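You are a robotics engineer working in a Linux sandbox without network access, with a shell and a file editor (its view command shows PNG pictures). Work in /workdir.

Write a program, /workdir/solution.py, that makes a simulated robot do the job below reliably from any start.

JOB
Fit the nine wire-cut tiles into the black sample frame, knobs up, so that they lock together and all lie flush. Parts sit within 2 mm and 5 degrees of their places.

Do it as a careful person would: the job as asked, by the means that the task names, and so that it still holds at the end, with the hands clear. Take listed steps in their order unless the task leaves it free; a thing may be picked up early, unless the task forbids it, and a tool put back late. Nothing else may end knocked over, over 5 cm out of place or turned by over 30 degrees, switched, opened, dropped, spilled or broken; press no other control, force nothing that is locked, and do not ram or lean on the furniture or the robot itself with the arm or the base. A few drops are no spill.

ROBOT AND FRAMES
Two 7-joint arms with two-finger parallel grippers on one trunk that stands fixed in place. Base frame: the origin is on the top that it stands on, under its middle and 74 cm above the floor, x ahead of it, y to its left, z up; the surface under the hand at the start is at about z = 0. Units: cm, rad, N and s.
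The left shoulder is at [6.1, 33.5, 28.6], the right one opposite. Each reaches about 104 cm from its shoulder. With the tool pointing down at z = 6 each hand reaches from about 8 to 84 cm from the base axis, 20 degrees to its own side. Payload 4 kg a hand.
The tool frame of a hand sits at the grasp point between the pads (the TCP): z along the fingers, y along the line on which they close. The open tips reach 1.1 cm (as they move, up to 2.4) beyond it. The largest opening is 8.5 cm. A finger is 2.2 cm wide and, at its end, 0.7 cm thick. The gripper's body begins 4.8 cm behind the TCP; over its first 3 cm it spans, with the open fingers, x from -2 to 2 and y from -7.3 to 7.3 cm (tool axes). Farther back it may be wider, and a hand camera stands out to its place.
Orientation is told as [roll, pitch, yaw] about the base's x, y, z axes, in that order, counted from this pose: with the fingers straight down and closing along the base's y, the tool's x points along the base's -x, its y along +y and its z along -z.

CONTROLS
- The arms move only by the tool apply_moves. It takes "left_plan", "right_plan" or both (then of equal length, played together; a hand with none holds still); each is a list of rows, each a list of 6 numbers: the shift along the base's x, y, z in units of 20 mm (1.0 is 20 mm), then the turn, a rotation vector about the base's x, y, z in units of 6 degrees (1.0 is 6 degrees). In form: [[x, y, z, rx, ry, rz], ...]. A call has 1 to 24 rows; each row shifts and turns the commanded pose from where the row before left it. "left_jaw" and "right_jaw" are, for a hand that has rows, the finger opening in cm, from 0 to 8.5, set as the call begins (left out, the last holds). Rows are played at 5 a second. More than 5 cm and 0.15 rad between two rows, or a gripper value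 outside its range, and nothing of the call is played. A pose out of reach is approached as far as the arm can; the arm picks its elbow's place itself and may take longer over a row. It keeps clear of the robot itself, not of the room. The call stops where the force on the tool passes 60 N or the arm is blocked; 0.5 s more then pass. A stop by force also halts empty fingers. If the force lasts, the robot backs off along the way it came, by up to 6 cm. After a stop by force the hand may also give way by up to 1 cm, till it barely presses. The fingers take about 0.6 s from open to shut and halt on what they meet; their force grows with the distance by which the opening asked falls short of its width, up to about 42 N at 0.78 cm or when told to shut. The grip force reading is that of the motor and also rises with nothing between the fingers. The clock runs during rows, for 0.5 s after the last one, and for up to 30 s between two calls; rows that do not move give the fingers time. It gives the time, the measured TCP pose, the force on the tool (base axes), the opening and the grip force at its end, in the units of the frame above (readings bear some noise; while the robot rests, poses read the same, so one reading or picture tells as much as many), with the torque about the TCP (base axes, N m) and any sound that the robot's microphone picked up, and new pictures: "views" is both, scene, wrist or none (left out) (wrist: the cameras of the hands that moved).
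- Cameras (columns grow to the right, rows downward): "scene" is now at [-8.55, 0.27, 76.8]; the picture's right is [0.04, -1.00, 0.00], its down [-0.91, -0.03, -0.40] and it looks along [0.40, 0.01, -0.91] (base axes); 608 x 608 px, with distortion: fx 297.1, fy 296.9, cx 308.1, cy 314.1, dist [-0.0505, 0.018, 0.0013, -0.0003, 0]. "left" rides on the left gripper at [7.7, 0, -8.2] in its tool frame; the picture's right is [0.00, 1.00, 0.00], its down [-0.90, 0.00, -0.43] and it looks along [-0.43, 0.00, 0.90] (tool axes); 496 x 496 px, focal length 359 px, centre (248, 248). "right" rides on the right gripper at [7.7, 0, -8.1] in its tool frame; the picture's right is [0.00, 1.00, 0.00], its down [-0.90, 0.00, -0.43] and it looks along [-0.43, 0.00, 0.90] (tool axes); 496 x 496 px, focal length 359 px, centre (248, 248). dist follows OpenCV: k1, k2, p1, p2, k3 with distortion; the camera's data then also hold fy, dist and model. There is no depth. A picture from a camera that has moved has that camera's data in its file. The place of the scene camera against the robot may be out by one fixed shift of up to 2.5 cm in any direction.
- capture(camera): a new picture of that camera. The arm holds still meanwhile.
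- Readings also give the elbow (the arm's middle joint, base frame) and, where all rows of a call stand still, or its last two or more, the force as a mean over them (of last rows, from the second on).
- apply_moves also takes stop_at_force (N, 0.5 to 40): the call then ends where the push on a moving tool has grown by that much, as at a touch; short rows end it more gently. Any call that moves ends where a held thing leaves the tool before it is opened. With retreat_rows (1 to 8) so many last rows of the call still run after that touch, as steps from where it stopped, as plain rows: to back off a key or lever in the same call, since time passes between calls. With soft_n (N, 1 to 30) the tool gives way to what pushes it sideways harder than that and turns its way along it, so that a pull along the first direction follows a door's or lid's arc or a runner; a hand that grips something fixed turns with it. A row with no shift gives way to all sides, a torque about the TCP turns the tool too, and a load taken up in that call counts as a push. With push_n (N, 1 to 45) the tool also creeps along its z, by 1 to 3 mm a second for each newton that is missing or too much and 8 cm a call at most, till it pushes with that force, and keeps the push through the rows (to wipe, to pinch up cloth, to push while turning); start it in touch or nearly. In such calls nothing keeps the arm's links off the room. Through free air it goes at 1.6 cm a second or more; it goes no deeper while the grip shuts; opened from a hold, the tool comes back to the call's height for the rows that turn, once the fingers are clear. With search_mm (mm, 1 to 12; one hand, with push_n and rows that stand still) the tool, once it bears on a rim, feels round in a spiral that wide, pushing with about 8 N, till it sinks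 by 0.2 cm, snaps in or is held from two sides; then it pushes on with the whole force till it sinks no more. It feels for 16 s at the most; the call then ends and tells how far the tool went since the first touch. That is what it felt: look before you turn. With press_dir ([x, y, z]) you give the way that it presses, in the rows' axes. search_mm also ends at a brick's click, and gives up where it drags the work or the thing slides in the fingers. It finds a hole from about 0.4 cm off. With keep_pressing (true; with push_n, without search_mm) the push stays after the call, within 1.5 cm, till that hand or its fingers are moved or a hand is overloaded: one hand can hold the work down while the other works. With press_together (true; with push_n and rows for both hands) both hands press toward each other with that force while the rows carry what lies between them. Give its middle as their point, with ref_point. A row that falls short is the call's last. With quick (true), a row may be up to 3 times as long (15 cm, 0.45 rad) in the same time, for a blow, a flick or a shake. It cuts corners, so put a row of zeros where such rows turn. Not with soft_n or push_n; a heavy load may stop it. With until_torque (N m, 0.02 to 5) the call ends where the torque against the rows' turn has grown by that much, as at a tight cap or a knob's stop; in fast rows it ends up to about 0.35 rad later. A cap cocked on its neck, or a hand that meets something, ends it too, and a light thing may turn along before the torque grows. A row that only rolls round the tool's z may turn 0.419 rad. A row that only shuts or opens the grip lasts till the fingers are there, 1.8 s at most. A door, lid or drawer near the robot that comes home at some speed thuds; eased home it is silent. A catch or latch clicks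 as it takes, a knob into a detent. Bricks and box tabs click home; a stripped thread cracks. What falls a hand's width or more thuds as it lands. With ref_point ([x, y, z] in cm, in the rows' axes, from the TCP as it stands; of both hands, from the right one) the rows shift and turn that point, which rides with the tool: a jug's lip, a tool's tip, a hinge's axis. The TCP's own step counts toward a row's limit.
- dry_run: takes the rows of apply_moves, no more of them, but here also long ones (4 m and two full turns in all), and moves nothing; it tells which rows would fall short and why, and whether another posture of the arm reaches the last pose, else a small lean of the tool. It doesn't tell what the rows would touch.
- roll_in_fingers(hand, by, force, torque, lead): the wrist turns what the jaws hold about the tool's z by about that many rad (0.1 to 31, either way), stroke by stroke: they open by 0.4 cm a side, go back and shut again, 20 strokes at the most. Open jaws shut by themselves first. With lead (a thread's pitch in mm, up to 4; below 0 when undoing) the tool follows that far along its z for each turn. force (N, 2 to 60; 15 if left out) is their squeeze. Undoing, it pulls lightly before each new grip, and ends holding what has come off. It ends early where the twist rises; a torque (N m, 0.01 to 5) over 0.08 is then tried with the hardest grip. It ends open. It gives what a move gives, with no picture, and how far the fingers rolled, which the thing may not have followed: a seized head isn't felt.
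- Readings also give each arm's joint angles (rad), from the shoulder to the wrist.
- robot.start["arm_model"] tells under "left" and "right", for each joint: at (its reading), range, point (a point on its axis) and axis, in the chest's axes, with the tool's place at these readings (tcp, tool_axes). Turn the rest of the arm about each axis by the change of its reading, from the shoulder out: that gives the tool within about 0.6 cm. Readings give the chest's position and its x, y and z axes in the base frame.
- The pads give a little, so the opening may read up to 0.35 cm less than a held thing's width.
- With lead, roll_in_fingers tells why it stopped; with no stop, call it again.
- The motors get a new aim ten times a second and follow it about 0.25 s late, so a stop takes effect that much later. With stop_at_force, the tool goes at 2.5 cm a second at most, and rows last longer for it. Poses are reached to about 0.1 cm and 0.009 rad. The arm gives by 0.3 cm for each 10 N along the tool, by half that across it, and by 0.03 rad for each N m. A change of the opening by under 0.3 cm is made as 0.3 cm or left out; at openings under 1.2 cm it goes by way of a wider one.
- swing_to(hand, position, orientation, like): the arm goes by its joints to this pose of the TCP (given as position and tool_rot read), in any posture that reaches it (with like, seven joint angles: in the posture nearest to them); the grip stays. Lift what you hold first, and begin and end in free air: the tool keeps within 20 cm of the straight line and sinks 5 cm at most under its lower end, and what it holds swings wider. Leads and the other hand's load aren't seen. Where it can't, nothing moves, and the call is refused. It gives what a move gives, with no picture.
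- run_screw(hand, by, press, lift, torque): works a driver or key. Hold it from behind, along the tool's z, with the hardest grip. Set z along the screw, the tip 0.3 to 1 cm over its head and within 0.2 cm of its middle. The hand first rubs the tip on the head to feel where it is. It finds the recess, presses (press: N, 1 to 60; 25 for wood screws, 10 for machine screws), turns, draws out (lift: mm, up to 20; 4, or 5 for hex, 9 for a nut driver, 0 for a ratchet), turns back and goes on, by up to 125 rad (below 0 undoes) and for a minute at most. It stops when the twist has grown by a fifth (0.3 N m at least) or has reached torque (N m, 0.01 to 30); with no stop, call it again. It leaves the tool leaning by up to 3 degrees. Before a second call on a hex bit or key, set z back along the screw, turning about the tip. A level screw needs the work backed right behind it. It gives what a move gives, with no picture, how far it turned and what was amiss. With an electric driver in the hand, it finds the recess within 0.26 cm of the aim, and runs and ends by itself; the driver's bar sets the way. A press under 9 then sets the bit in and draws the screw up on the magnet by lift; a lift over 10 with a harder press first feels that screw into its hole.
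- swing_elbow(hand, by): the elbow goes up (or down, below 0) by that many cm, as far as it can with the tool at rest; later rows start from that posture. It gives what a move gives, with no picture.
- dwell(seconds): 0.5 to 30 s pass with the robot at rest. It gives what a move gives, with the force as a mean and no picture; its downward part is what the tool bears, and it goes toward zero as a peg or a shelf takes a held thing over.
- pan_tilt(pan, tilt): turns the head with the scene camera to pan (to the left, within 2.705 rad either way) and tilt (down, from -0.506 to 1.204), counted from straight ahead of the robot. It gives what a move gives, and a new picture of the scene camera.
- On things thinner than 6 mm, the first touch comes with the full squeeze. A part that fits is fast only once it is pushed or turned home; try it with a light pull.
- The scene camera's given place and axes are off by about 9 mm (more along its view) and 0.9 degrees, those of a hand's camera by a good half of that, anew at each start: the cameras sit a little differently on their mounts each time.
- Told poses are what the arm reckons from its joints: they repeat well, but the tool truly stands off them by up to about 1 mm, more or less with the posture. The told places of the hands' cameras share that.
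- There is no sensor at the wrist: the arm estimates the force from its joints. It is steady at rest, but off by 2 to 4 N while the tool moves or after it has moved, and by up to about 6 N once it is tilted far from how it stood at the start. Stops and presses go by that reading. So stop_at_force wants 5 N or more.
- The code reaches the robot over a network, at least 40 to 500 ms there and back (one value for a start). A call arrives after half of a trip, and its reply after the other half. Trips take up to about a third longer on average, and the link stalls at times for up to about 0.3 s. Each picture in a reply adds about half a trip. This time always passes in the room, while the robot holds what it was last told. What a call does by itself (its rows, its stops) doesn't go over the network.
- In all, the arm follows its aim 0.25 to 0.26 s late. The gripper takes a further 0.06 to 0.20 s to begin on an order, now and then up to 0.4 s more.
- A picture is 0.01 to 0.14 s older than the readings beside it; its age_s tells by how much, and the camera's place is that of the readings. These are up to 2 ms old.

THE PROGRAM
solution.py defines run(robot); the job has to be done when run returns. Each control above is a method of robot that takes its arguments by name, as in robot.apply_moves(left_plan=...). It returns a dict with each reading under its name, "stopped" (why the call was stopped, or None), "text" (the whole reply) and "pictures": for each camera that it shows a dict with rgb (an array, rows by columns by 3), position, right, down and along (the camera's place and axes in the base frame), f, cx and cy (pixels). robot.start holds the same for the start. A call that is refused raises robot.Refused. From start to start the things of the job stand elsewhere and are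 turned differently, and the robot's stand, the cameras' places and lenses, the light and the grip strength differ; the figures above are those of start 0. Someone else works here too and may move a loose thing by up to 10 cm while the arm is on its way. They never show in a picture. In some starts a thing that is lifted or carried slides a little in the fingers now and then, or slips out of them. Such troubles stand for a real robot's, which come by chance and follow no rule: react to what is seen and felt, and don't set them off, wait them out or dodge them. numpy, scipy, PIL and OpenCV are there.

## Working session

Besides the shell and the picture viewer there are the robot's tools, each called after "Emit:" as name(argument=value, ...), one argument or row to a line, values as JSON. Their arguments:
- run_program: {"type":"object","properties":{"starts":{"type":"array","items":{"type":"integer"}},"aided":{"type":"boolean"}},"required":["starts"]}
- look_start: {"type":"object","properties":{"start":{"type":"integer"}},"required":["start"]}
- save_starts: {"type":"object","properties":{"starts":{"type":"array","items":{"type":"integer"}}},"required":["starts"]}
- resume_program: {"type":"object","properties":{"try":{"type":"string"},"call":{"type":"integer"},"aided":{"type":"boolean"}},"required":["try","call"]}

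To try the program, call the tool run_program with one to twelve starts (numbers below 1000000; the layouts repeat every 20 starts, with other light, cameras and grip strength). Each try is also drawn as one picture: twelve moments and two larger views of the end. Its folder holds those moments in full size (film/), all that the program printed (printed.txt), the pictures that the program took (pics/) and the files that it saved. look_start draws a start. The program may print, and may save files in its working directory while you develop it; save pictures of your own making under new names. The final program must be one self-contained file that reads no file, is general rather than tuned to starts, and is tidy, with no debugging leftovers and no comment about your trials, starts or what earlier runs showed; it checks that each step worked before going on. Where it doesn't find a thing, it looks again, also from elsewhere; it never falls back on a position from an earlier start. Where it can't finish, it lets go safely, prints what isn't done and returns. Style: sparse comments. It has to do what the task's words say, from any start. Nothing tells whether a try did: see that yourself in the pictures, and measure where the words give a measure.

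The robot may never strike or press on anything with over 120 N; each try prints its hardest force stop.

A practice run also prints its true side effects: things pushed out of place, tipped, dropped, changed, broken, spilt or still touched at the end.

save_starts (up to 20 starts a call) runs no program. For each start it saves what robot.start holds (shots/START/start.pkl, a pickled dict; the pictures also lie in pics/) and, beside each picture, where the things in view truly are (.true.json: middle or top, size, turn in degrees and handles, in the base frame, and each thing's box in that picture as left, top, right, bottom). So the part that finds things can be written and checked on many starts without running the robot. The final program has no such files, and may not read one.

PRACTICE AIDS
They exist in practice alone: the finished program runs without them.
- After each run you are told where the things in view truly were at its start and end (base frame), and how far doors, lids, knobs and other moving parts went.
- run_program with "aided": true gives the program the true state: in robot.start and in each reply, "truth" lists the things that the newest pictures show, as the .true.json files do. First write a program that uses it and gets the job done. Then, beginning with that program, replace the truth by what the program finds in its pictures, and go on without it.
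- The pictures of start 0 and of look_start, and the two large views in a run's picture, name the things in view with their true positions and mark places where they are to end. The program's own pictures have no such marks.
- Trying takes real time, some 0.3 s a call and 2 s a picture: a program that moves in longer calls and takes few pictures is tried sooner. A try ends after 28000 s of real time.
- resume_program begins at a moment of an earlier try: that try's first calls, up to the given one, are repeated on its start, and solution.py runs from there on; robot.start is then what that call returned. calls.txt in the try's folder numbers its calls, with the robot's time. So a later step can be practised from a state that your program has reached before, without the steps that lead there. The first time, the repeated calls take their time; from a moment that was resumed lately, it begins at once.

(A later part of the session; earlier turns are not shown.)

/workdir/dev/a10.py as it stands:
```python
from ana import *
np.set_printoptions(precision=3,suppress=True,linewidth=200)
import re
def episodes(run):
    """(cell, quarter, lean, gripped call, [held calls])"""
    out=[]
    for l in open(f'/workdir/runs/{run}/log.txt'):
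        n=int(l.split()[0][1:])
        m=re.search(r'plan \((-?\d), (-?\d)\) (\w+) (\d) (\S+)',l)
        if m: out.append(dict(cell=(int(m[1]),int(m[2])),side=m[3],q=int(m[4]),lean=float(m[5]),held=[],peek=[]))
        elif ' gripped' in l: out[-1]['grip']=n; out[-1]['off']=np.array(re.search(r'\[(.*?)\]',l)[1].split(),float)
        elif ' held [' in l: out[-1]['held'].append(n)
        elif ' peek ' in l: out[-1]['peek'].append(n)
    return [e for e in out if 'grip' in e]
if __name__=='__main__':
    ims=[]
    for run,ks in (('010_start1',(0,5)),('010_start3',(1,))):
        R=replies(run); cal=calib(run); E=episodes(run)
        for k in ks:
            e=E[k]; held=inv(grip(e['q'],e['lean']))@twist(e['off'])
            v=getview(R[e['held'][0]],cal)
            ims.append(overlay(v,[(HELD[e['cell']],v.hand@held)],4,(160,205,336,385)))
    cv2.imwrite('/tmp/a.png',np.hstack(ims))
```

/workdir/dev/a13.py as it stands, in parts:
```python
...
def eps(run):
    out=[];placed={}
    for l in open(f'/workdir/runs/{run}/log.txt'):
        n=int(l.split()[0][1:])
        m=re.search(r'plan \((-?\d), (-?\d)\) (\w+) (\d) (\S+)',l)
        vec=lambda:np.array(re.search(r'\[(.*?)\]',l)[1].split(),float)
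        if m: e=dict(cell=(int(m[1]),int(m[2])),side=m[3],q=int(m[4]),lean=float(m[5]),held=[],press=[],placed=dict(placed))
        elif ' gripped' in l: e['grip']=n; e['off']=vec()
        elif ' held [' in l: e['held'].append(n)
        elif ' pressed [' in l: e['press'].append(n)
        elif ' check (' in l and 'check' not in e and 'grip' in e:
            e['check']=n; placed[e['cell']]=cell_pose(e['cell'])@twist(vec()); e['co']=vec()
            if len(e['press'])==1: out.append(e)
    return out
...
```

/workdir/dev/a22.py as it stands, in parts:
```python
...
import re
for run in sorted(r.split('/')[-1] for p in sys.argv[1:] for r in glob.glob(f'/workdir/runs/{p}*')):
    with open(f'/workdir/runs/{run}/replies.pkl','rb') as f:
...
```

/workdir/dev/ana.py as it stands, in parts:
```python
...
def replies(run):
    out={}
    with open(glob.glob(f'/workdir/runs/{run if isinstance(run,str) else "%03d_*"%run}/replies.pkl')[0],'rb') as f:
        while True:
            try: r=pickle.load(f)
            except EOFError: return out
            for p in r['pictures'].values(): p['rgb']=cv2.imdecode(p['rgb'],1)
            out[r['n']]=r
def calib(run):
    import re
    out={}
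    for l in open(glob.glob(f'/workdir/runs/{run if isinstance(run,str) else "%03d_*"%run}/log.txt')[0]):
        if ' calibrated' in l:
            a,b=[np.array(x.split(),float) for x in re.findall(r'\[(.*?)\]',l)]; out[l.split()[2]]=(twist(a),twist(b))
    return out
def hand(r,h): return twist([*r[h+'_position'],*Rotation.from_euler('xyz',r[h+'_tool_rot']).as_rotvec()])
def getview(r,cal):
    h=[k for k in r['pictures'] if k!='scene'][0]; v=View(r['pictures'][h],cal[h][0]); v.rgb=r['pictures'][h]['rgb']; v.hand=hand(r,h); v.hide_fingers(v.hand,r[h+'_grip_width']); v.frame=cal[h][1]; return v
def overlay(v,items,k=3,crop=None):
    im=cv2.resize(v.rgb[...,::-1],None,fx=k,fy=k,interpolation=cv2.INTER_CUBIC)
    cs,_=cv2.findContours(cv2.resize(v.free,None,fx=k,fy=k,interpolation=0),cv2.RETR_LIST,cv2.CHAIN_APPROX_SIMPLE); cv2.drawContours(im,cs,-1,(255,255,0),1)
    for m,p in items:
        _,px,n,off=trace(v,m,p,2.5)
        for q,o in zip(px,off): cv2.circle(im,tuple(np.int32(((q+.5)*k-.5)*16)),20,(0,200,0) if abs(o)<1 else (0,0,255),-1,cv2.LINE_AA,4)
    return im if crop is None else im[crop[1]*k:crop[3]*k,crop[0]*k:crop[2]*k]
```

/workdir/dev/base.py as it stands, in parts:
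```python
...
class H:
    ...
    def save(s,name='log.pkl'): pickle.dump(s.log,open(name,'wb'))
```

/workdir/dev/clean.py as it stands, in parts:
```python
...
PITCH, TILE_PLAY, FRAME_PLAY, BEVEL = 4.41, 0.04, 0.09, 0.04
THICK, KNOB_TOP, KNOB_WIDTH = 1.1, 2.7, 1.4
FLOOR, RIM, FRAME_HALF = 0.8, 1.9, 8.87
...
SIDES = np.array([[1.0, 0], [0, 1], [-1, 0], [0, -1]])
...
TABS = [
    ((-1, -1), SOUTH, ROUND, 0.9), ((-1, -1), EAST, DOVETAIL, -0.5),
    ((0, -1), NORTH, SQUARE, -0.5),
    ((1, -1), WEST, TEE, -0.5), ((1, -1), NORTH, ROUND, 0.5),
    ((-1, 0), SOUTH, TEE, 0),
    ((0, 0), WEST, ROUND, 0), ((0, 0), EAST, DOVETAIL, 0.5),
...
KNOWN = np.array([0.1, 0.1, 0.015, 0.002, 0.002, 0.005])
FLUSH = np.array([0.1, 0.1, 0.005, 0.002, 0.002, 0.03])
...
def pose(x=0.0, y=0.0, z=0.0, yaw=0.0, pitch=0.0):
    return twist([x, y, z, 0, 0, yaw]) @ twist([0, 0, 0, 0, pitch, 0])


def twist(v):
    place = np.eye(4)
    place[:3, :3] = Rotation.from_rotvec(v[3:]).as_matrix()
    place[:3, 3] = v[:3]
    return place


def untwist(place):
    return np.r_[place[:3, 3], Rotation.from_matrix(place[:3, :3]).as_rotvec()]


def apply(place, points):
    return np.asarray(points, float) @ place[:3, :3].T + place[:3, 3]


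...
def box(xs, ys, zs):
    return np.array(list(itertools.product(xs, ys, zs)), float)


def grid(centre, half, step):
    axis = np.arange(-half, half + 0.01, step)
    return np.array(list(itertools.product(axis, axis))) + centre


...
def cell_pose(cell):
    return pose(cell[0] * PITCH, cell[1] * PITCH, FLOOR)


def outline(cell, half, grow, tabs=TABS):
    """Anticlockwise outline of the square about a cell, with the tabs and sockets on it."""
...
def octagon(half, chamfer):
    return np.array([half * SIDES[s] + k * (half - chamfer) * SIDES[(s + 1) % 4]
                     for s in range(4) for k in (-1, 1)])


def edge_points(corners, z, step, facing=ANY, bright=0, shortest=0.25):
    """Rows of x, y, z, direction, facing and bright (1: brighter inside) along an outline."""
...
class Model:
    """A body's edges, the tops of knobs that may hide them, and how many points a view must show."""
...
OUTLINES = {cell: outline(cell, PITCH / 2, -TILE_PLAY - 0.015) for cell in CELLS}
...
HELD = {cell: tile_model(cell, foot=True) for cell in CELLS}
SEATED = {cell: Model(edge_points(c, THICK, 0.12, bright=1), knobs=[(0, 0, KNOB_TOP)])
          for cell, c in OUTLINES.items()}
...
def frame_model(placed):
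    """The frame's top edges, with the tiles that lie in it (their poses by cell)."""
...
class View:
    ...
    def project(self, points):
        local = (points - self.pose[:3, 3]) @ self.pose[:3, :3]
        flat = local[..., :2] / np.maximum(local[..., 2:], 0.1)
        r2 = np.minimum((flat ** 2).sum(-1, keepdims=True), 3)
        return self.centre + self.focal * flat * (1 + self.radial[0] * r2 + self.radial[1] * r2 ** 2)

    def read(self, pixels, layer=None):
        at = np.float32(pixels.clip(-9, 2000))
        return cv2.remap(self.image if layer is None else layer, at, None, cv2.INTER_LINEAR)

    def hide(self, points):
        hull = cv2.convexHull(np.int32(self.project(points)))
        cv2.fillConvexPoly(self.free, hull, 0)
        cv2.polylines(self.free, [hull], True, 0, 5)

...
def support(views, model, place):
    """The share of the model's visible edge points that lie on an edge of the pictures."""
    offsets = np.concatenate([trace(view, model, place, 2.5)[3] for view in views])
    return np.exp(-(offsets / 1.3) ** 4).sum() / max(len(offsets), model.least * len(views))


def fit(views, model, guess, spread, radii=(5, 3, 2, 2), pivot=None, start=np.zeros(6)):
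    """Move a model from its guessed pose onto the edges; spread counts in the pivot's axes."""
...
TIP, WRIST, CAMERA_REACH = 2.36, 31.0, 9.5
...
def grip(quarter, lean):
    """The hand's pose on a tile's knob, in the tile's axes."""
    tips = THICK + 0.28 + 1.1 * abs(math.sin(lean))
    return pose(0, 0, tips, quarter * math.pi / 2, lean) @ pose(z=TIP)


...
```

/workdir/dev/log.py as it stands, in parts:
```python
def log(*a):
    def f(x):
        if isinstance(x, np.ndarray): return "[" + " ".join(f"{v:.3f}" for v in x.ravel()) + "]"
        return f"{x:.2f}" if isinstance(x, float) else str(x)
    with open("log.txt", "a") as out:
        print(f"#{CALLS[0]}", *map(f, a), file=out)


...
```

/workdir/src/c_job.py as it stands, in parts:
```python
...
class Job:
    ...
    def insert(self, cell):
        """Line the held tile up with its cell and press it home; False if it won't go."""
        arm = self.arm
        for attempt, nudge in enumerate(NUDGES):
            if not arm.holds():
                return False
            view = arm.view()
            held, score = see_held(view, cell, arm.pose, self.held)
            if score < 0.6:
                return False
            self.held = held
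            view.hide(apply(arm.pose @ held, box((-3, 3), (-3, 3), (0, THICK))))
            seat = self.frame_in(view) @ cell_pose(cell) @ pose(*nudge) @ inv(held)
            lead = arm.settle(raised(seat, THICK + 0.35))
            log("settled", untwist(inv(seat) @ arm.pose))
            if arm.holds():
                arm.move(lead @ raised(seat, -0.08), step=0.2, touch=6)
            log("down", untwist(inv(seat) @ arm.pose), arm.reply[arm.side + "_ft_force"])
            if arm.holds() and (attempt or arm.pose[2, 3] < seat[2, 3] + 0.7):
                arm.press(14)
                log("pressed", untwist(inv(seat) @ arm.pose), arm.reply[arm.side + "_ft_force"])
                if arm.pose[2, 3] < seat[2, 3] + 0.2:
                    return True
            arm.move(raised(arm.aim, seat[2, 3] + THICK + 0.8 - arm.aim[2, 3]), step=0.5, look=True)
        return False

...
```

```bash
cd /workdir/dev; cat > a23.py <<'E'
from a10 import *
def walk(run):
    """every insert look: call, cell, side, held, frame offset, placed"""
    placed={}; out=[]; e=None; cal=calib(run); F=list(cal.values())[-1][1]
    for l in open(f'/workdir/runs/{run}/log.txt'):
        n=int(l.split()[0][1:]); vec=lambda:np.array(re.search(r'\[(.*?)\]',l)[1].split(),float)
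        m=re.search(r'plan \((-?\d), (-?\d)\) (\w+) (\d) (\S+)',l)
        if m:
            e=dict(cell=(int(m[1]),int(m[2])),side=m[3],q=int(m[4]),lean=float(m[5]),looks=[],down=[],press=[],F=F); placed.pop(e['cell'],None); e['placed']=dict(placed); last=None
        elif ' gripped' in l: e['grip']=n; held=inv(grip(e['q'],e['lean']))@twist(vec()); e['held0']=held; out.append(e)
        elif ' held [' in l:
            pv=pose(z=.6-TIP); held=pv@twist(vec())@inv(pv)@held; last='held'
        elif ' frame [' in l and e is not None and last=='held':
            e['looks'].append((n,held,F@twist(vec()),float(l.split()[-1]))); last=None
        elif ' down [' in l: e['down'].append((n,vec()))
        elif ' pressed [' in l: e['press'].append((n,vec()))
        elif ' check (' in l:
            m=re.search(r'check \((-?\d), (-?\d)\)',l); c=(int(m[1]),int(m[2])); placed[c]=cell_pose(c)@twist(vec())
            if e and c==e['cell'] and 'check' not in e: e['check']=n; e['co']=vec()
    return out
if __name__=='__main__':
    run='018_start100'; R=replies(run); cal=calib(run)
    e=[e for e in walk(run) if e['cell']==(1,0)][0]
    ims=[]
    for n,held,F,s in (e['looks'][0],e['looks'][-1]):
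        v=getview(R[n],cal); h=v.hand@held
        a=overlay(v,[(HELD[e['cell']],h)],2)
        v.hide(apply(h,box((-3,3),(-3,3),(0,THICK))))
        b=overlay(v,[(frame_model(e['placed']),F)],2)
        ims.append(np.where((b!=cv2.resize(v.rgb[...,::-1],None,fx=2,fy=2,interpolation=cv2.INTER_CUBIC)).any(2,keepdims=True),b,a))
    cv2.imwrite('/tmp/a.png',np.hstack(ims))
E
python3 a23.py
```

```text
(no output)
```

View /tmp/a.png

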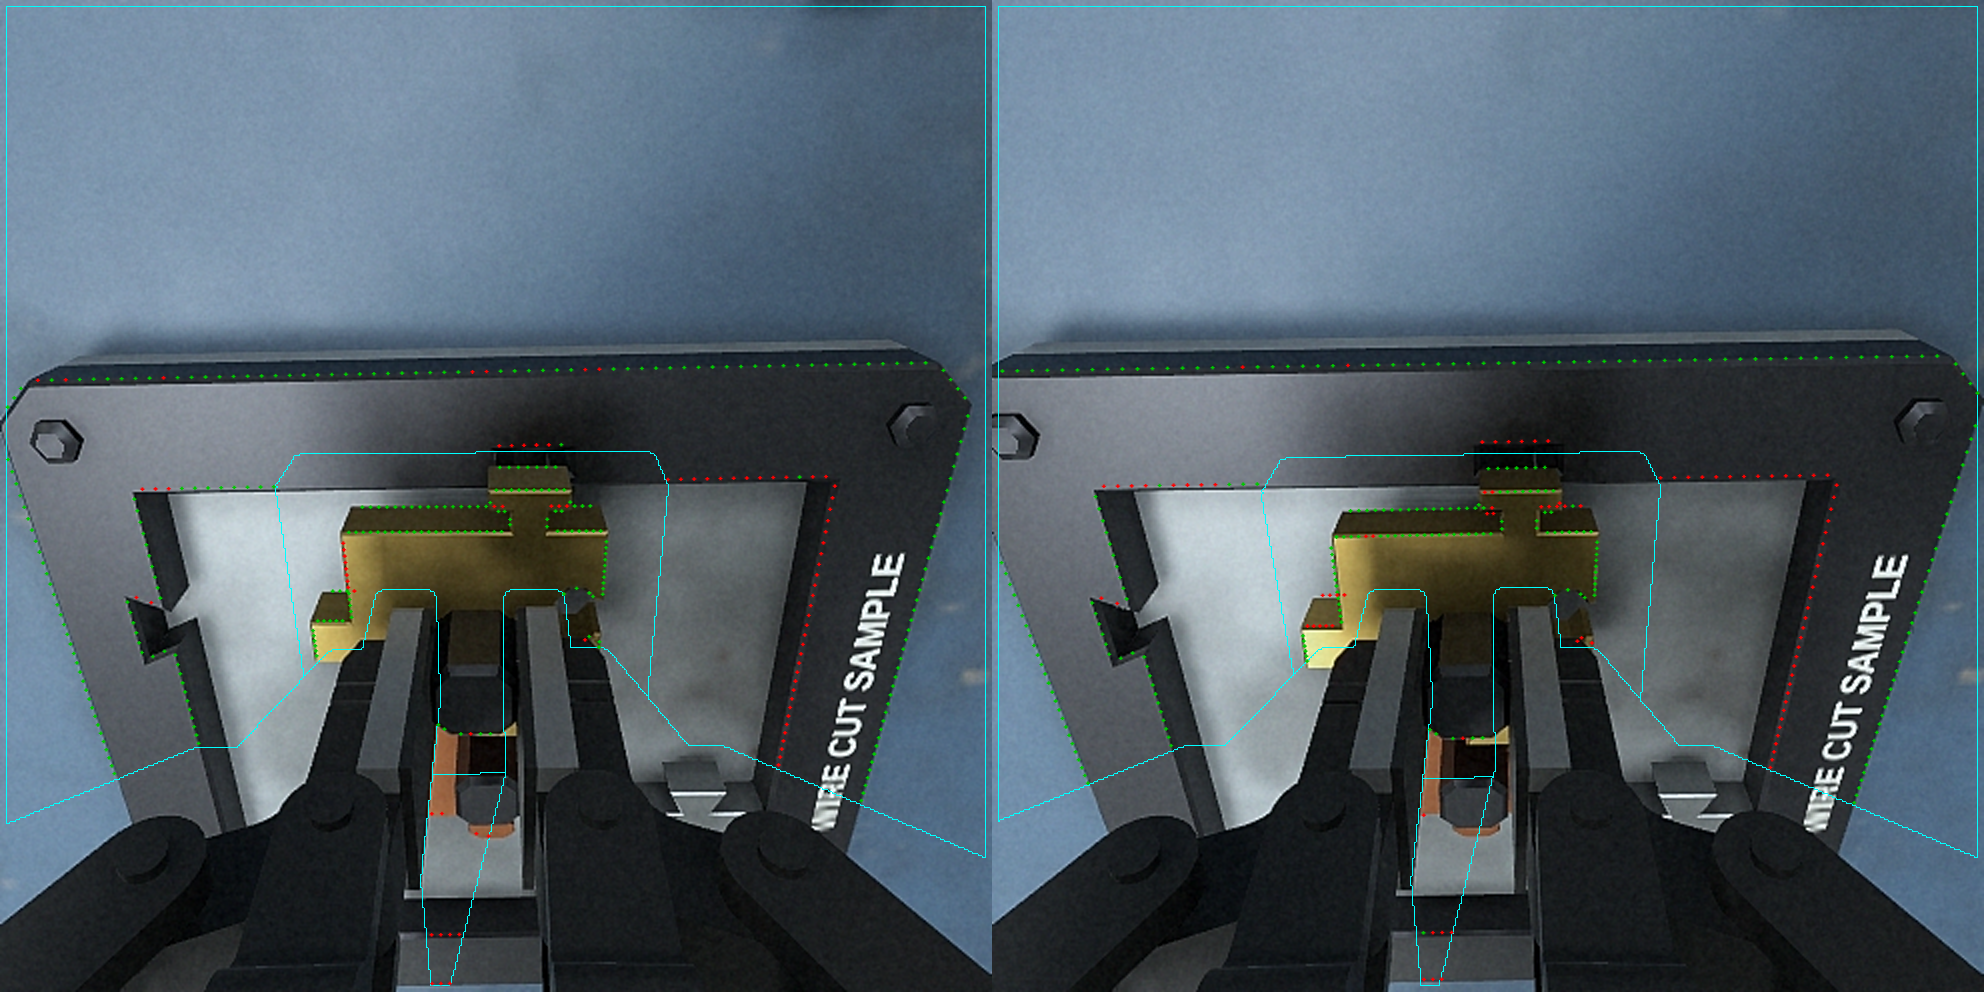

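```bash
cd /workdir/dev; cat > a24.py <<'E'
from a23 import *
run='018_start100'; R=replies(run); cal=calib(run)
e=[e for e in walk(run) if e['cell']==(1,0)][0]
n,held,F,s=e['looks'][0]
v=getview(R[n],cal); v.rgb=np.uint8(255*(v.rgb/255.)**.6)
a=overlay(v,[(frame_model(e['placed']),F)],6,(0,165,130,285))
b=overlay(v,[(frame_model(e['placed']),F)],6,(365,160,495,280))
cv2.imwrite('/tmp/a.png',np.hstack([a,b]))
E
python3 a24.py
```

```text
(no output)
```

View /tmp/a.png

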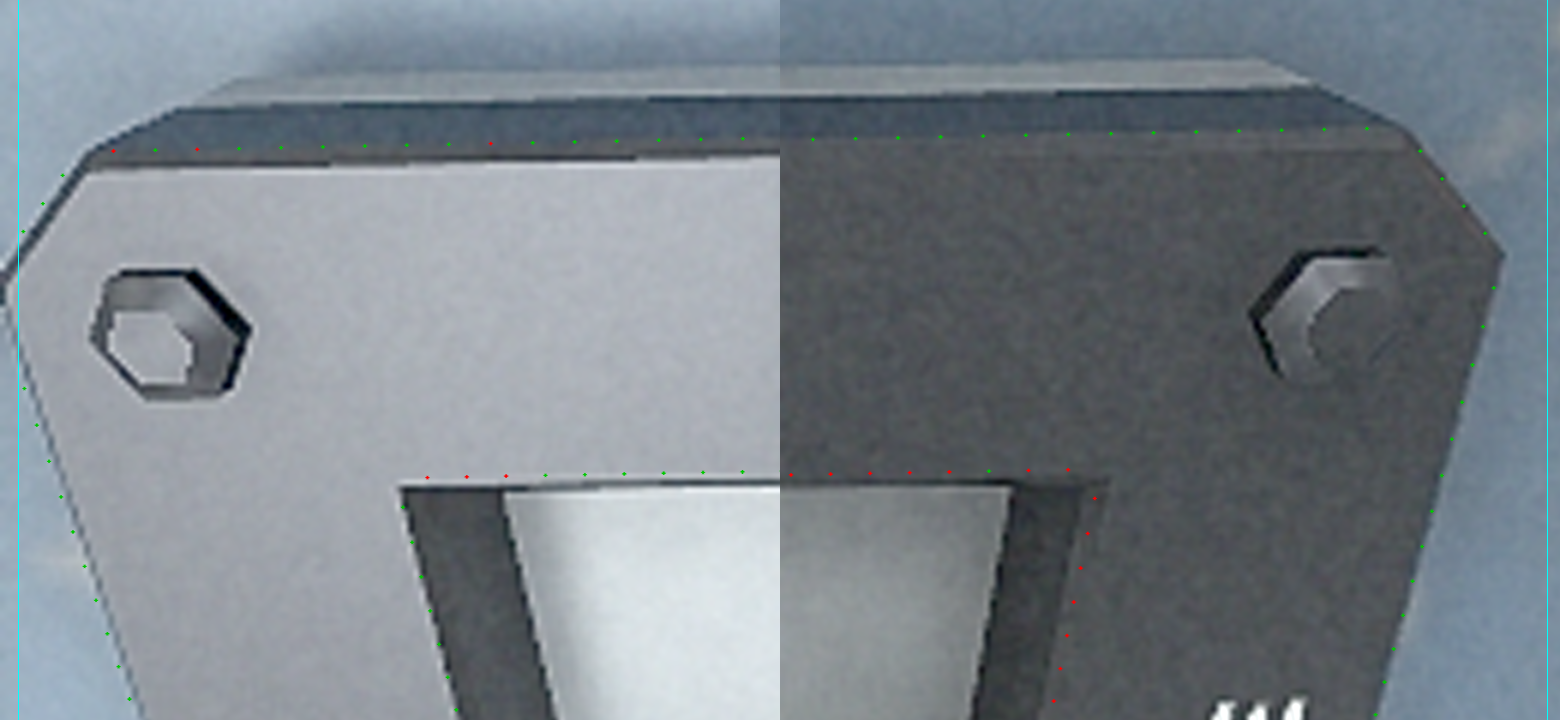

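```bash
cd /workdir/dev; nproc; cat > a25.py <<'E'
from a23 import *
from multiprocessing import Pool
def peaks(run):
    R=replies(run); cal=calib(run); out=[]
    for e in walk(run):
        if 'check' not in e or not e['looks']: continue
        pl=dict(e['placed']); pl[e['cell']]=cell_pose(e['cell'])@twist(e['co'])
        v=getview(R[e['check']],cal); m=frame_model(pl)
        F=fit([v],m,e['F'],KNOWN*[2,2,1,1,1,2],(7,5,3,2,2))
        if support([v],m,F)<.85: continue
        eye=apply(inv(F),v.pose[:3,3])
        for kind,half,sg in ((0,1.5*PITCH+FRAME_PLAY,-1),(1,FRAME_HALF,1)):
            for o in SIDES:
                al=np.array([-o[1],o[0]])
                for c in (-4.4,0,4.4):
                    cell=tuple(int(round(t)) for t in (o*4.41+al*c)/4.41)
                    if kind==0 and (cell in pl or any(k==cell and way==[tuple(s) for s in SIDES].index(tuple(o)) for k,way,_,_ in TABS)): continue
                    t=np.linspace(c-1.2,c+1.2,30); u=np.arange(-.4,.401,.01)
                    P=(half+sg*u[None,:,None])*o+t[:,None,None]*al
                    px=v.project(apply(F,np.dstack([P,RIM+0*P[...,0]])))
                    if v.read(px,v.free).min()<1: continue
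                    res=norm(px[15,-1]-px[15,0])/.8
                    pr=v.read(px).mean(0); g=norm(pr[4:]-pr[:-4],axis=1)/(.04*res); uu=u[2:-2]
                    slope=sg*(eye[:2]@o-half)/(eye[2]-RIM)
                    for i in range(2,len(g)-2):
                        if g[i]==g[i-2:i+3].max() and g[i]>1.5: out.append((kind,slope,uu[i],g[i],res))
    return out
runs=sorted(r.split('/')[-1] for p in ('016','017','018') for r in glob.glob(f'/workdir/runs/{p}*'))
with Pool(4) as p: D=np.array(sum(p.map(peaks,runs),[]))
np.save('/tmp/pk.npy',D); print(D.shape,np.percentile(D[:,4],[5,50,95]))
im=np.full((900,1800,3),255,np.uint8)
for k in (0,1):
    for s in np.arange(-1,1.01,.5): cv2.line(im,(int(k*900+450+s*350),0),(int(k*900+450+s*350),900),(200,200,200))
    for u in np.arange(-.4,.41,.1): cv2.line(im,(k*900,int(450-u*1000)),(k*900+890,int(450-u*1000)),(200,200,200) if abs(u)>.01 else (255,0,0))
for k,s,u,g,r in D:
    if abs(s)<1.25: cv2.circle(im,(int(k*900+450+s*350),int(450-(u+np.random.uniform(-.005,.005))*1000)),2,(0,0,255) if g>8 else (0,160,0),-1)
cv2.imwrite('/tmp/a.png',im)
E
time python3 a25.py
```

```text
2
(4033, 5) [11.439 20.675 29.126]
real	0m7.652s
user	0m13.975s
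sys	0m0.630s
```

View /tmp/a.png

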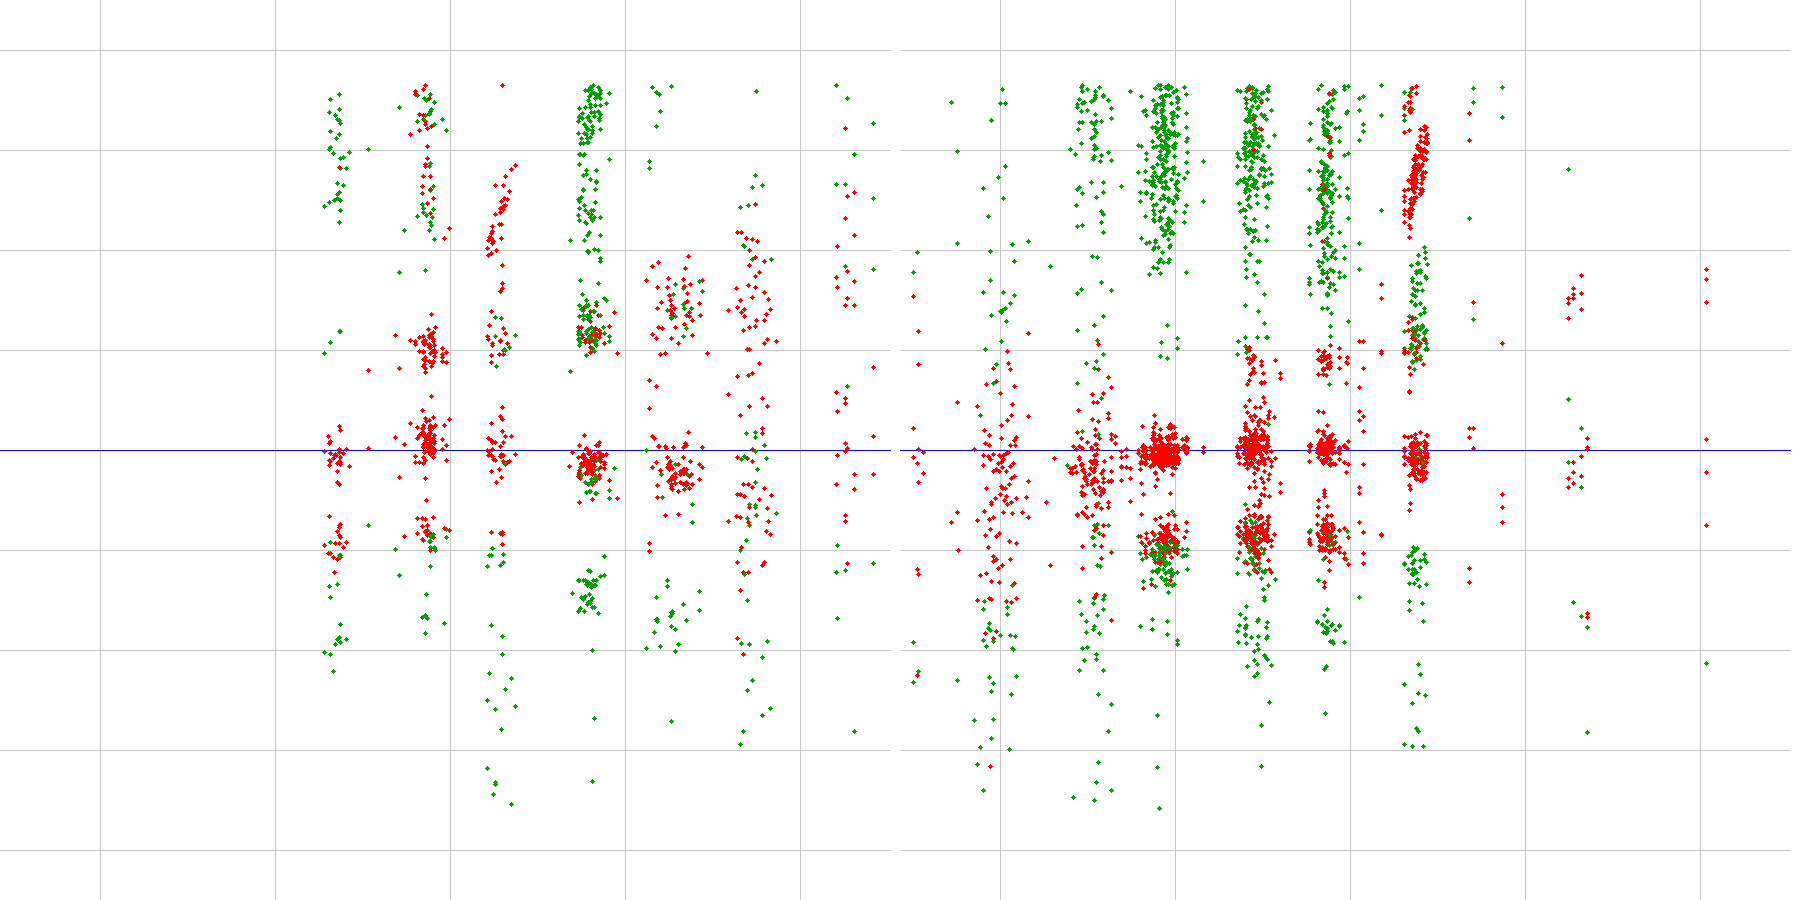

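```bash
cd /workdir/dev; free -g | head -2; cat > a26.py <<'E'
"""cache of insert episodes"""
from a23 import *
runs=sorted(r.split('/')[-1] for p in ('013','014','015','016','017','018') for r in glob.glob(f'/workdir/runs/{p}*'))
EP=[]
for run in runs:
    R=replies(run); cal=calib(run)
    try: W=walk(run)
    except Exception as x: print(run,x); continue
    for e in W:
        if 'check' not in e or not e['looks'] or not e['press']: continue
        if e['press'][-1][1][2]>.2 or e['press'][-1][0]<e['looks'][-1][0] or e['check']>e['press'][-1][0]+5: continue
        def pack(n):
            r=R[n]; return dict(pictures={e['side']:r['pictures'][e['side']]},**{k:v for k,v in r.items() if k.startswith(e['side'])})
        try: e['rl']=[pack(l[0]) for l in e['looks']]; e['rc']=pack(e['check']); e['rg']=pack(e['grip'])
        except KeyError: continue
        e['H']=hand(R[e['press'][-1][0]],e['side']); e['force']=R[e['press'][-1][0]][e['side']+'_ft_force']; e['cal']=cal; e['run']=run
        EP.append(e)
pickle.dump(EP,open('/tmp/ep.pkl','wb')); print(len(EP),Counter(len(e['looks']) for e in EP))
E
time python3 a26.py; ls -la /tmp/ep.pkl
```

```text
               total        used        free      shared  buff/cache   available
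Mem:               3           0           2           0           0           3
360 Counter({1: 303, 2: 46, 3: 6, 4: 2, 6: 1, 5: 1, 7: 1})
-rw-r--r-- 1 agent agent 856974608 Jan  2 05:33 /tmp/ep.pkl
real	0m15.778s
user	0m13.461s
sys	0m2.396s
```

```bash
cd /workdir/dev; cat > a27.py <<'E'
import pickle,numpy as np
EP=pickle.load(open('/tmp/ep.pkl','rb')); n=0
with open('/tmp/ims.raw','wb') as f:
    for e in EP:
        for r in (*e['rl'],e['rc'],e['rg']):
            p=r['pictures'][e['side']]
            if not isinstance(p['rgb'],int):
                assert p['rgb'].shape==(496,496,3); f.write(p['rgb'].tobytes()); p['rgb']=n; n+=1
pickle.dump(EP,open('/tmp/ep.pkl','wb')); print(n)
E
python3 a27.py
cat > ev.py <<'E'
from a23 import *
from multiprocessing import Pool
EP=pickle.load(open('/tmp/ep.pkl','rb')); IM=np.memmap('/tmp/ims.raw',np.uint8,'r').reshape(-1,496,496,3)
def gv(e,r):
    p=r['pictures'][e['side']]; return getview(dict(r,pictures={e['side']:dict(p,rgb=np.array(IM[p['rgb']]))}),e['cal'])
def look(e,k):
    v=gv(e,e['rl'][k]); h=e['looks'][k][1]; v.hide(apply(v.hand@h,box((-3,3),(-3,3),(0,THICK)))); return v,h
def grown(c,grow):
    run=np.roll(c,-1,0)-c; after=run[:,::-1]*[1,-1]/norm(run,axis=1)[:,None]; before=np.roll(after,1,0)
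    return c+grow*(after+before)/(1+(after*before).sum(1))[:,None]
def model2(placed,ptop=6.73,otop=8.81,b=.1,lo=-.35,pw=True):
    P=outline((0,0),1.5*PITCH,ptop-1.5*PITCH)[::-1]; O=octagon(otop,.8)
    Pw=outline((0,0),1.5*PITCH,ptop-b-1.5*PITCH)[::-1]; Ow=grown(O,b)
    pocket=[edge_points(P,RIM,.25,(lo,99)),edge_points(Pw,RIM-b,.25,(-99,0.02)),edge_points(Pw,RIM-b,.25,(.12,99))]
    parts=[edge_points(O,RIM,.25,(lo,99)),edge_points(Ow,RIM-b,.25)]
    for cell,place in placed.items():
        middle=place[:2,3]
        pocket=[e[abs(e[:,:2]-middle).max(1)>PITCH/2+.95] for e in pocket]
        parts.append(edge_points(OUTLINES[cell]@place[:2,:2].T+middle,RIM,.25,bright=1))
    return Model(*pocket,*parts,knobs=[(*p[:2,3],FLOOR+KNOB_TOP) for p in placed.values()])
def summary(name,d):
    d=np.array(d); r=norm(d[:,:2]-d[:,:2].mean(0),axis=1)
    print(name.ljust(22),len(d),'mean',d.mean(0)[[0,1,2,5]],'sd',d.std(0)[[0,1,2,5]],'r50/90/99/max',np.percentile(r,[50,90,99,100]),'sup',np.percentile(d[:,6],[1,10,50]) if d.shape[1]>6 else '')
def err(e,F,h): return untwist(inv(F@cell_pose(e['cell'])@inv(h))@e['H'])
E
cat > a28.py <<'E'
from ev import *
def multi(v,m,F,spread=KNOWN,s=.12,radii=(3,2,2),starts=None):
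    c=[fit([v],m,F,spread,radii,start=(x,y,0,0,0,0)) for x,y in (starts if starts is not None else grid((0,0),s,s))]
    return max(c,key=lambda p:support([v],m,p))
def one(i):
    e=EP[i]; v,h=look(e,-1); out={}; F=e['F']; Fa=e['cal'][e['side']][1]
    m1=frame_model(e['placed']); m2=model2(e['placed'])
    def put(k,P,m): out[k]=np.r_[err(e,P,h),support([v],m,P)]
    put('logged',e['looks'][-1][2],m1); put('prior',F,m1); put('armprior',Fa,m1)
    put('m1 arm',fit([v],m1,Fa,KNOWN,(4,3,2,2)),m1)
    put('m1 multi',multi(v,m1,Fa),m1)
    put('m2',fit([v],m2,Fa,KNOWN,(4,3,2,2)),m2)
    put('m2 multi',multi(v,m2,Fa),m2)
    return out
if __name__=='__main__':
    with Pool(2) as p: res=p.map(one,range(len(EP)))
    for k in res[0]: summary(k,[r[k] for r in res])
E
time OMP_NUM_THREADS=1 python3 a28.py
```

```text
1159
logged                 360 mean [-0.002  0.001 -0.04  -0.   ] sd [0.039 0.038 0.05  0.003] r50/90/99/max [0.044 0.079 0.121 0.208] sup [0.578 0.691 0.825]
prior                  360 mean [ 0.02   0.003 -0.046  0.001] sd [0.066 0.064 0.049 0.005] r50/90/99/max [0.07  0.141 0.233 0.3  ] sup [0.171 0.3   0.583]
armprior               360 mean [ 0.023  0.003 -0.046 -0.   ] sd [0.058 0.054 0.049 0.004] r50/90/99/max [0.064 0.121 0.178 0.197] sup [0.203 0.361 0.619]
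m1 arm                 360 mean [-0.    -0.002 -0.04  -0.   ] sd [0.044 0.038 0.05  0.004] r50/90/99/max [0.047 0.086 0.129 0.203] sup [0.562 0.696 0.833]
m1 multi               360 mean [-0.002 -0.002 -0.039 -0.   ] sd [0.058 0.04  0.052 0.004] r50/90/99/max [0.054 0.112 0.168 0.202] sup [0.624 0.723 0.852]
m2                     360 mean [ 0.012 -0.003 -0.05  -0.   ] sd [0.05  0.041 0.048 0.004] r50/90/99/max [0.053 0.097 0.146 0.235] sup [0.578 0.717 0.832]
m2 multi               360 mean [ 0.011 -0.003 -0.05  -0.   ] sd [0.051 0.042 0.049 0.004] r50/90/99/max [0.054 0.101 0.149 0.235] sup [0.626 0.73  0.841]
real	0m25.119s
user	0m48.538s
sys	0m0.615s
```

```bash
cd /workdir/dev; cat > a29.py <<'E'
from ev import *
from a28 import multi
PAR=[dict(ptop=p,otop=o,b=b) for p,o,b in [(6.73,8.81,.1),(6.70,8.81,.1),(6.76,8.81,.1),(6.73,8.78,.1),(6.73,8.84,.1),(6.73,8.82,.08),(6.74,8.80,.12)]]
def one(i):
    e=EP[i]; v,h=look(e,-1); out=[]; Fa=e['cal'][e['side']][1]; vc=gv(e,e['rc'])
    pl=dict(e['placed']); pl[e['cell']]=cell_pose(e['cell'])@twist(e['co'])
    for par in PAR:
        m=model2(e['placed'],**par); mc=model2(pl,**par)
        P=multi(v,m,Fa,s=.1,starts=.1*np.r_[SIDES,[[0,0]]]); Q=multi(vc,mc,Fa,starts=.1*np.r_[SIDES,[[0,0]]])
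        out.append([support([v],m,P),support([vc],mc,Q),(P-Fa)[2,3],(Q-Fa)[2,3],norm(((P-Q)@cell_pose(e['cell']))[:2,3])])
    return out
if __name__=='__main__':
    with Pool(2) as p: res=np.array(p.map(one,range(0,len(EP),2)))
    for par,r in zip(PAR,res.mean(0)): print(par,r)
E
time OMP_NUM_THREADS=1 python3 a29.py
```

```text
{'ptop': 6.73, 'otop': 8.81, 'b': 0.1} [0.83  0.84  0.002 0.005 0.027]
{'ptop': 6.7, 'otop': 8.81, 'b': 0.1} [0.82  0.84  0.008 0.013 0.029]
{'ptop': 6.76, 'otop': 8.81, 'b': 0.1} [ 0.801  0.823 -0.005 -0.002  0.029]
{'ptop': 6.73, 'otop': 8.78, 'b': 0.1} [0.81  0.821 0.017 0.022 0.036]
{'ptop': 6.73, 'otop': 8.84, 'b': 0.1} [ 0.83   0.848 -0.013 -0.015  0.027]
{'ptop': 6.73, 'otop': 8.82, 'b': 0.08} [ 0.82   0.834 -0.     0.002  0.029]
{'ptop': 6.74, 'otop': 8.8, 'b': 0.12} [0.816 0.841 0.004 0.007 0.028]
real	0m56.539s
user	1m50.130s
sys	0m0.471s
```

```bash
cd /workdir/dev; cat > a30.py <<'E'
from ev import *
from a28 import multi
ST=.1*np.r_[SIDES,[[0,0]]]
def one(i):
    e=EP[i]; c=e['cell']; v,h=look(e,-1); out={}; F=e['F']; Fa=e['cal'][e['side']][1]; vc=gv(e,e['rc'])
    pl=dict(e['placed']); pl[c]=cell_pose(c)@twist(e['co'])
    m1=frame_model(e['placed']); m2=model2(e['placed'],6.72,8.82); mc=model2(pl,6.72,8.82)
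    Q=multi(vc,mc,Fa,starts=ST); T=fit([vc],SEATED[c],Q@cell_pose(c),FLUSH,(3,2,2)); co=inv(Q@cell_pose(c))@T
    out['co']=np.r_[untwist(inv(h)@inv(h@co)@h*0+h@co@inv(h)),0]
    def put(k,P,m):
        out[k]=np.r_[untwist(inv(P@cell_pose(c)@co@inv(h))@e['H']),support([v],m,P)]
        out['vs check '+k]=np.r_[untwist(inv(P@cell_pose(c)@inv(h))@Q@cell_pose(c)@inv(h)),0]
    put('logged',e['looks'][-1][2],m1); put('armprior',Fa,m1); put('check',Q,m2)
    put('m2',fit([v],m2,Fa,KNOWN,(4,3,2,2)),m2)
    put('m2 multi',multi(v,m2,Fa,starts=ST),m2)
    put('m2 multi tight',multi(v,m2,Fa,KNOWN*[1,1,.3,.3,.3,1],starts=ST),m2)
    put('m2 multi loose',multi(v,m2,Fa,KNOWN*[1,1,3,2,2,1],starts=ST),m2)
    return out
if __name__=='__main__':
    with Pool(2) as p: res=p.map(one,range(len(EP)))
    for k in sorted(res[0]): summary(k,[r[k] for r in res])
E
time OMP_NUM_THREADS=1 python3 a30.py
```

```text
armprior               360 mean [ 0.057  0.006 -0.048 -0.001] sd [0.059 0.054 0.049 0.005] r50/90/99/max [0.067 0.118 0.193 0.246] sup [0.203 0.361 0.619]
check                  360 mean [ 0.037  0.    -0.051 -0.001] sd [0.041 0.031 0.05  0.004] r50/90/99/max [0.043 0.072 0.116 0.244] sup [0.465 0.617 0.782]
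co                     360 mean [-0.035 -0.003  0.002  0.001] sd [0.043 0.035 0.009 0.005] r50/90/99/max [0.044 0.087 0.129 0.168] sup [0. 0. 0.]
logged                 360 mean [ 0.033  0.004 -0.042 -0.001] sd [0.045 0.029 0.05  0.005] r50/90/99/max [0.042 0.078 0.128 0.197] sup [0.578 0.691 0.825]
m2                     360 mean [ 0.041  0.    -0.047 -0.001] sd [0.041 0.027 0.049 0.004] r50/90/99/max [0.038 0.069 0.123 0.256] sup [0.593 0.721 0.832]
m2 multi               360 mean [ 0.041 -0.001 -0.047 -0.001] sd [0.039 0.028 0.048 0.005] r50/90/99/max [0.038 0.068 0.109 0.256] sup [0.62  0.725 0.838]
m2 multi loose         360 mean [ 0.042 -0.001 -0.046 -0.001] sd [0.04  0.029 0.053 0.005] r50/90/99/max [0.04  0.071 0.115 0.251] sup [0.628 0.736 0.849]
m2 multi tight         360 mean [ 0.04   0.    -0.048 -0.001] sd [0.039 0.029 0.048 0.005] r50/90/99/max [0.037 0.068 0.11  0.259] sup [0.606 0.703 0.822]
vs check armprior      360 mean [0.02  0.006 0.003 0.   ] sd [0.044 0.047 0.023 0.002] r50/90/99/max [0.049 0.098 0.146 0.215] sup [0. 0. 0.]
vs check check         360 mean [-0. -0. -0.  0.] sd [0. 0. 0. 0.] r50/90/99/max [0. 0. 0. 0.] sup [0. 0. 0.]
vs check logged        360 mean [-0.005  0.004  0.009 -0.   ] sd [0.04  0.027 0.023 0.003] r50/90/99/max [0.036 0.071 0.13  0.193] sup [0. 0. 0.]
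vs check m2            360 mean [ 0.004 -0.     0.004 -0.   ] sd [0.024 0.023 0.018 0.001] r50/90/99/max [0.024 0.051 0.088 0.142] sup [0. 0. 0.]
vs check m2 multi      360 mean [ 0.004 -0.001  0.005 -0.   ] sd [0.023 0.024 0.019 0.001] r50/90/99/max [0.023 0.051 0.093 0.136] sup [0. 0. 0.]
vs check m2 multi loose 360 mean [ 0.005 -0.002  0.005 -0.   ] sd [0.025 0.026 0.028 0.001] r50/90/99/max [0.027 0.054 0.097 0.139] sup [0. 0. 0.]
vs check m2 multi tight 360 mean [ 0.003  0.     0.003 -0.   ] sd [0.023 0.024 0.02  0.002] r50/90/99/max [0.023 0.05  0.092 0.13 ] sup [0. 0. 0.]
real	0m30.142s
user	0m58.261s
sys	0m0.910s
```

```bash
cd /workdir/dev; cat > a31.py <<'E'
from ev import *
ims=[]
for i in (3,40,100,150,200,330):
    e=EP[i]; v=gv(e,e['rl'][-1]); h=e['looks'][-1][1]; v.rgb=np.uint8(255*(v.rgb/255.)**.7)
    ims.append(overlay(v,[(HELD[e['cell']],v.hand@h)],6,(150,220,260,330)))
cv2.imwrite('/tmp/a.png',np.vstack([np.hstack(ims[:3]),np.hstack(ims[3:])]))
ims=[]
for i in (3,40,100,150,200,330):
    e=EP[i]; v=gv(e,e['rc']); c=e['cell']; v.rgb=np.uint8(255*(v.rgb/255.)**.7)
    pl=dict(e['placed']); F=fit([v],model2(pl,6.72,8.82),e['cal'][e['side']][1],KNOWN,(4,3,2,2)); T=fit([v],SEATED[c],F@cell_pose(c),FLUSH,(3,2,2))
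    x,y=np.int32(v.project(apply(T,[0,0,THICK])))
    ims.append(overlay(v,[(SEATED[c],T)],5,(x-66,y-66,x+66,y+56)))
cv2.imwrite('/tmp/b.png',np.vstack([np.hstack(ims[:3]),np.hstack(ims[3:])]))
E
python3 a31.py
```

```text
(no output)
```

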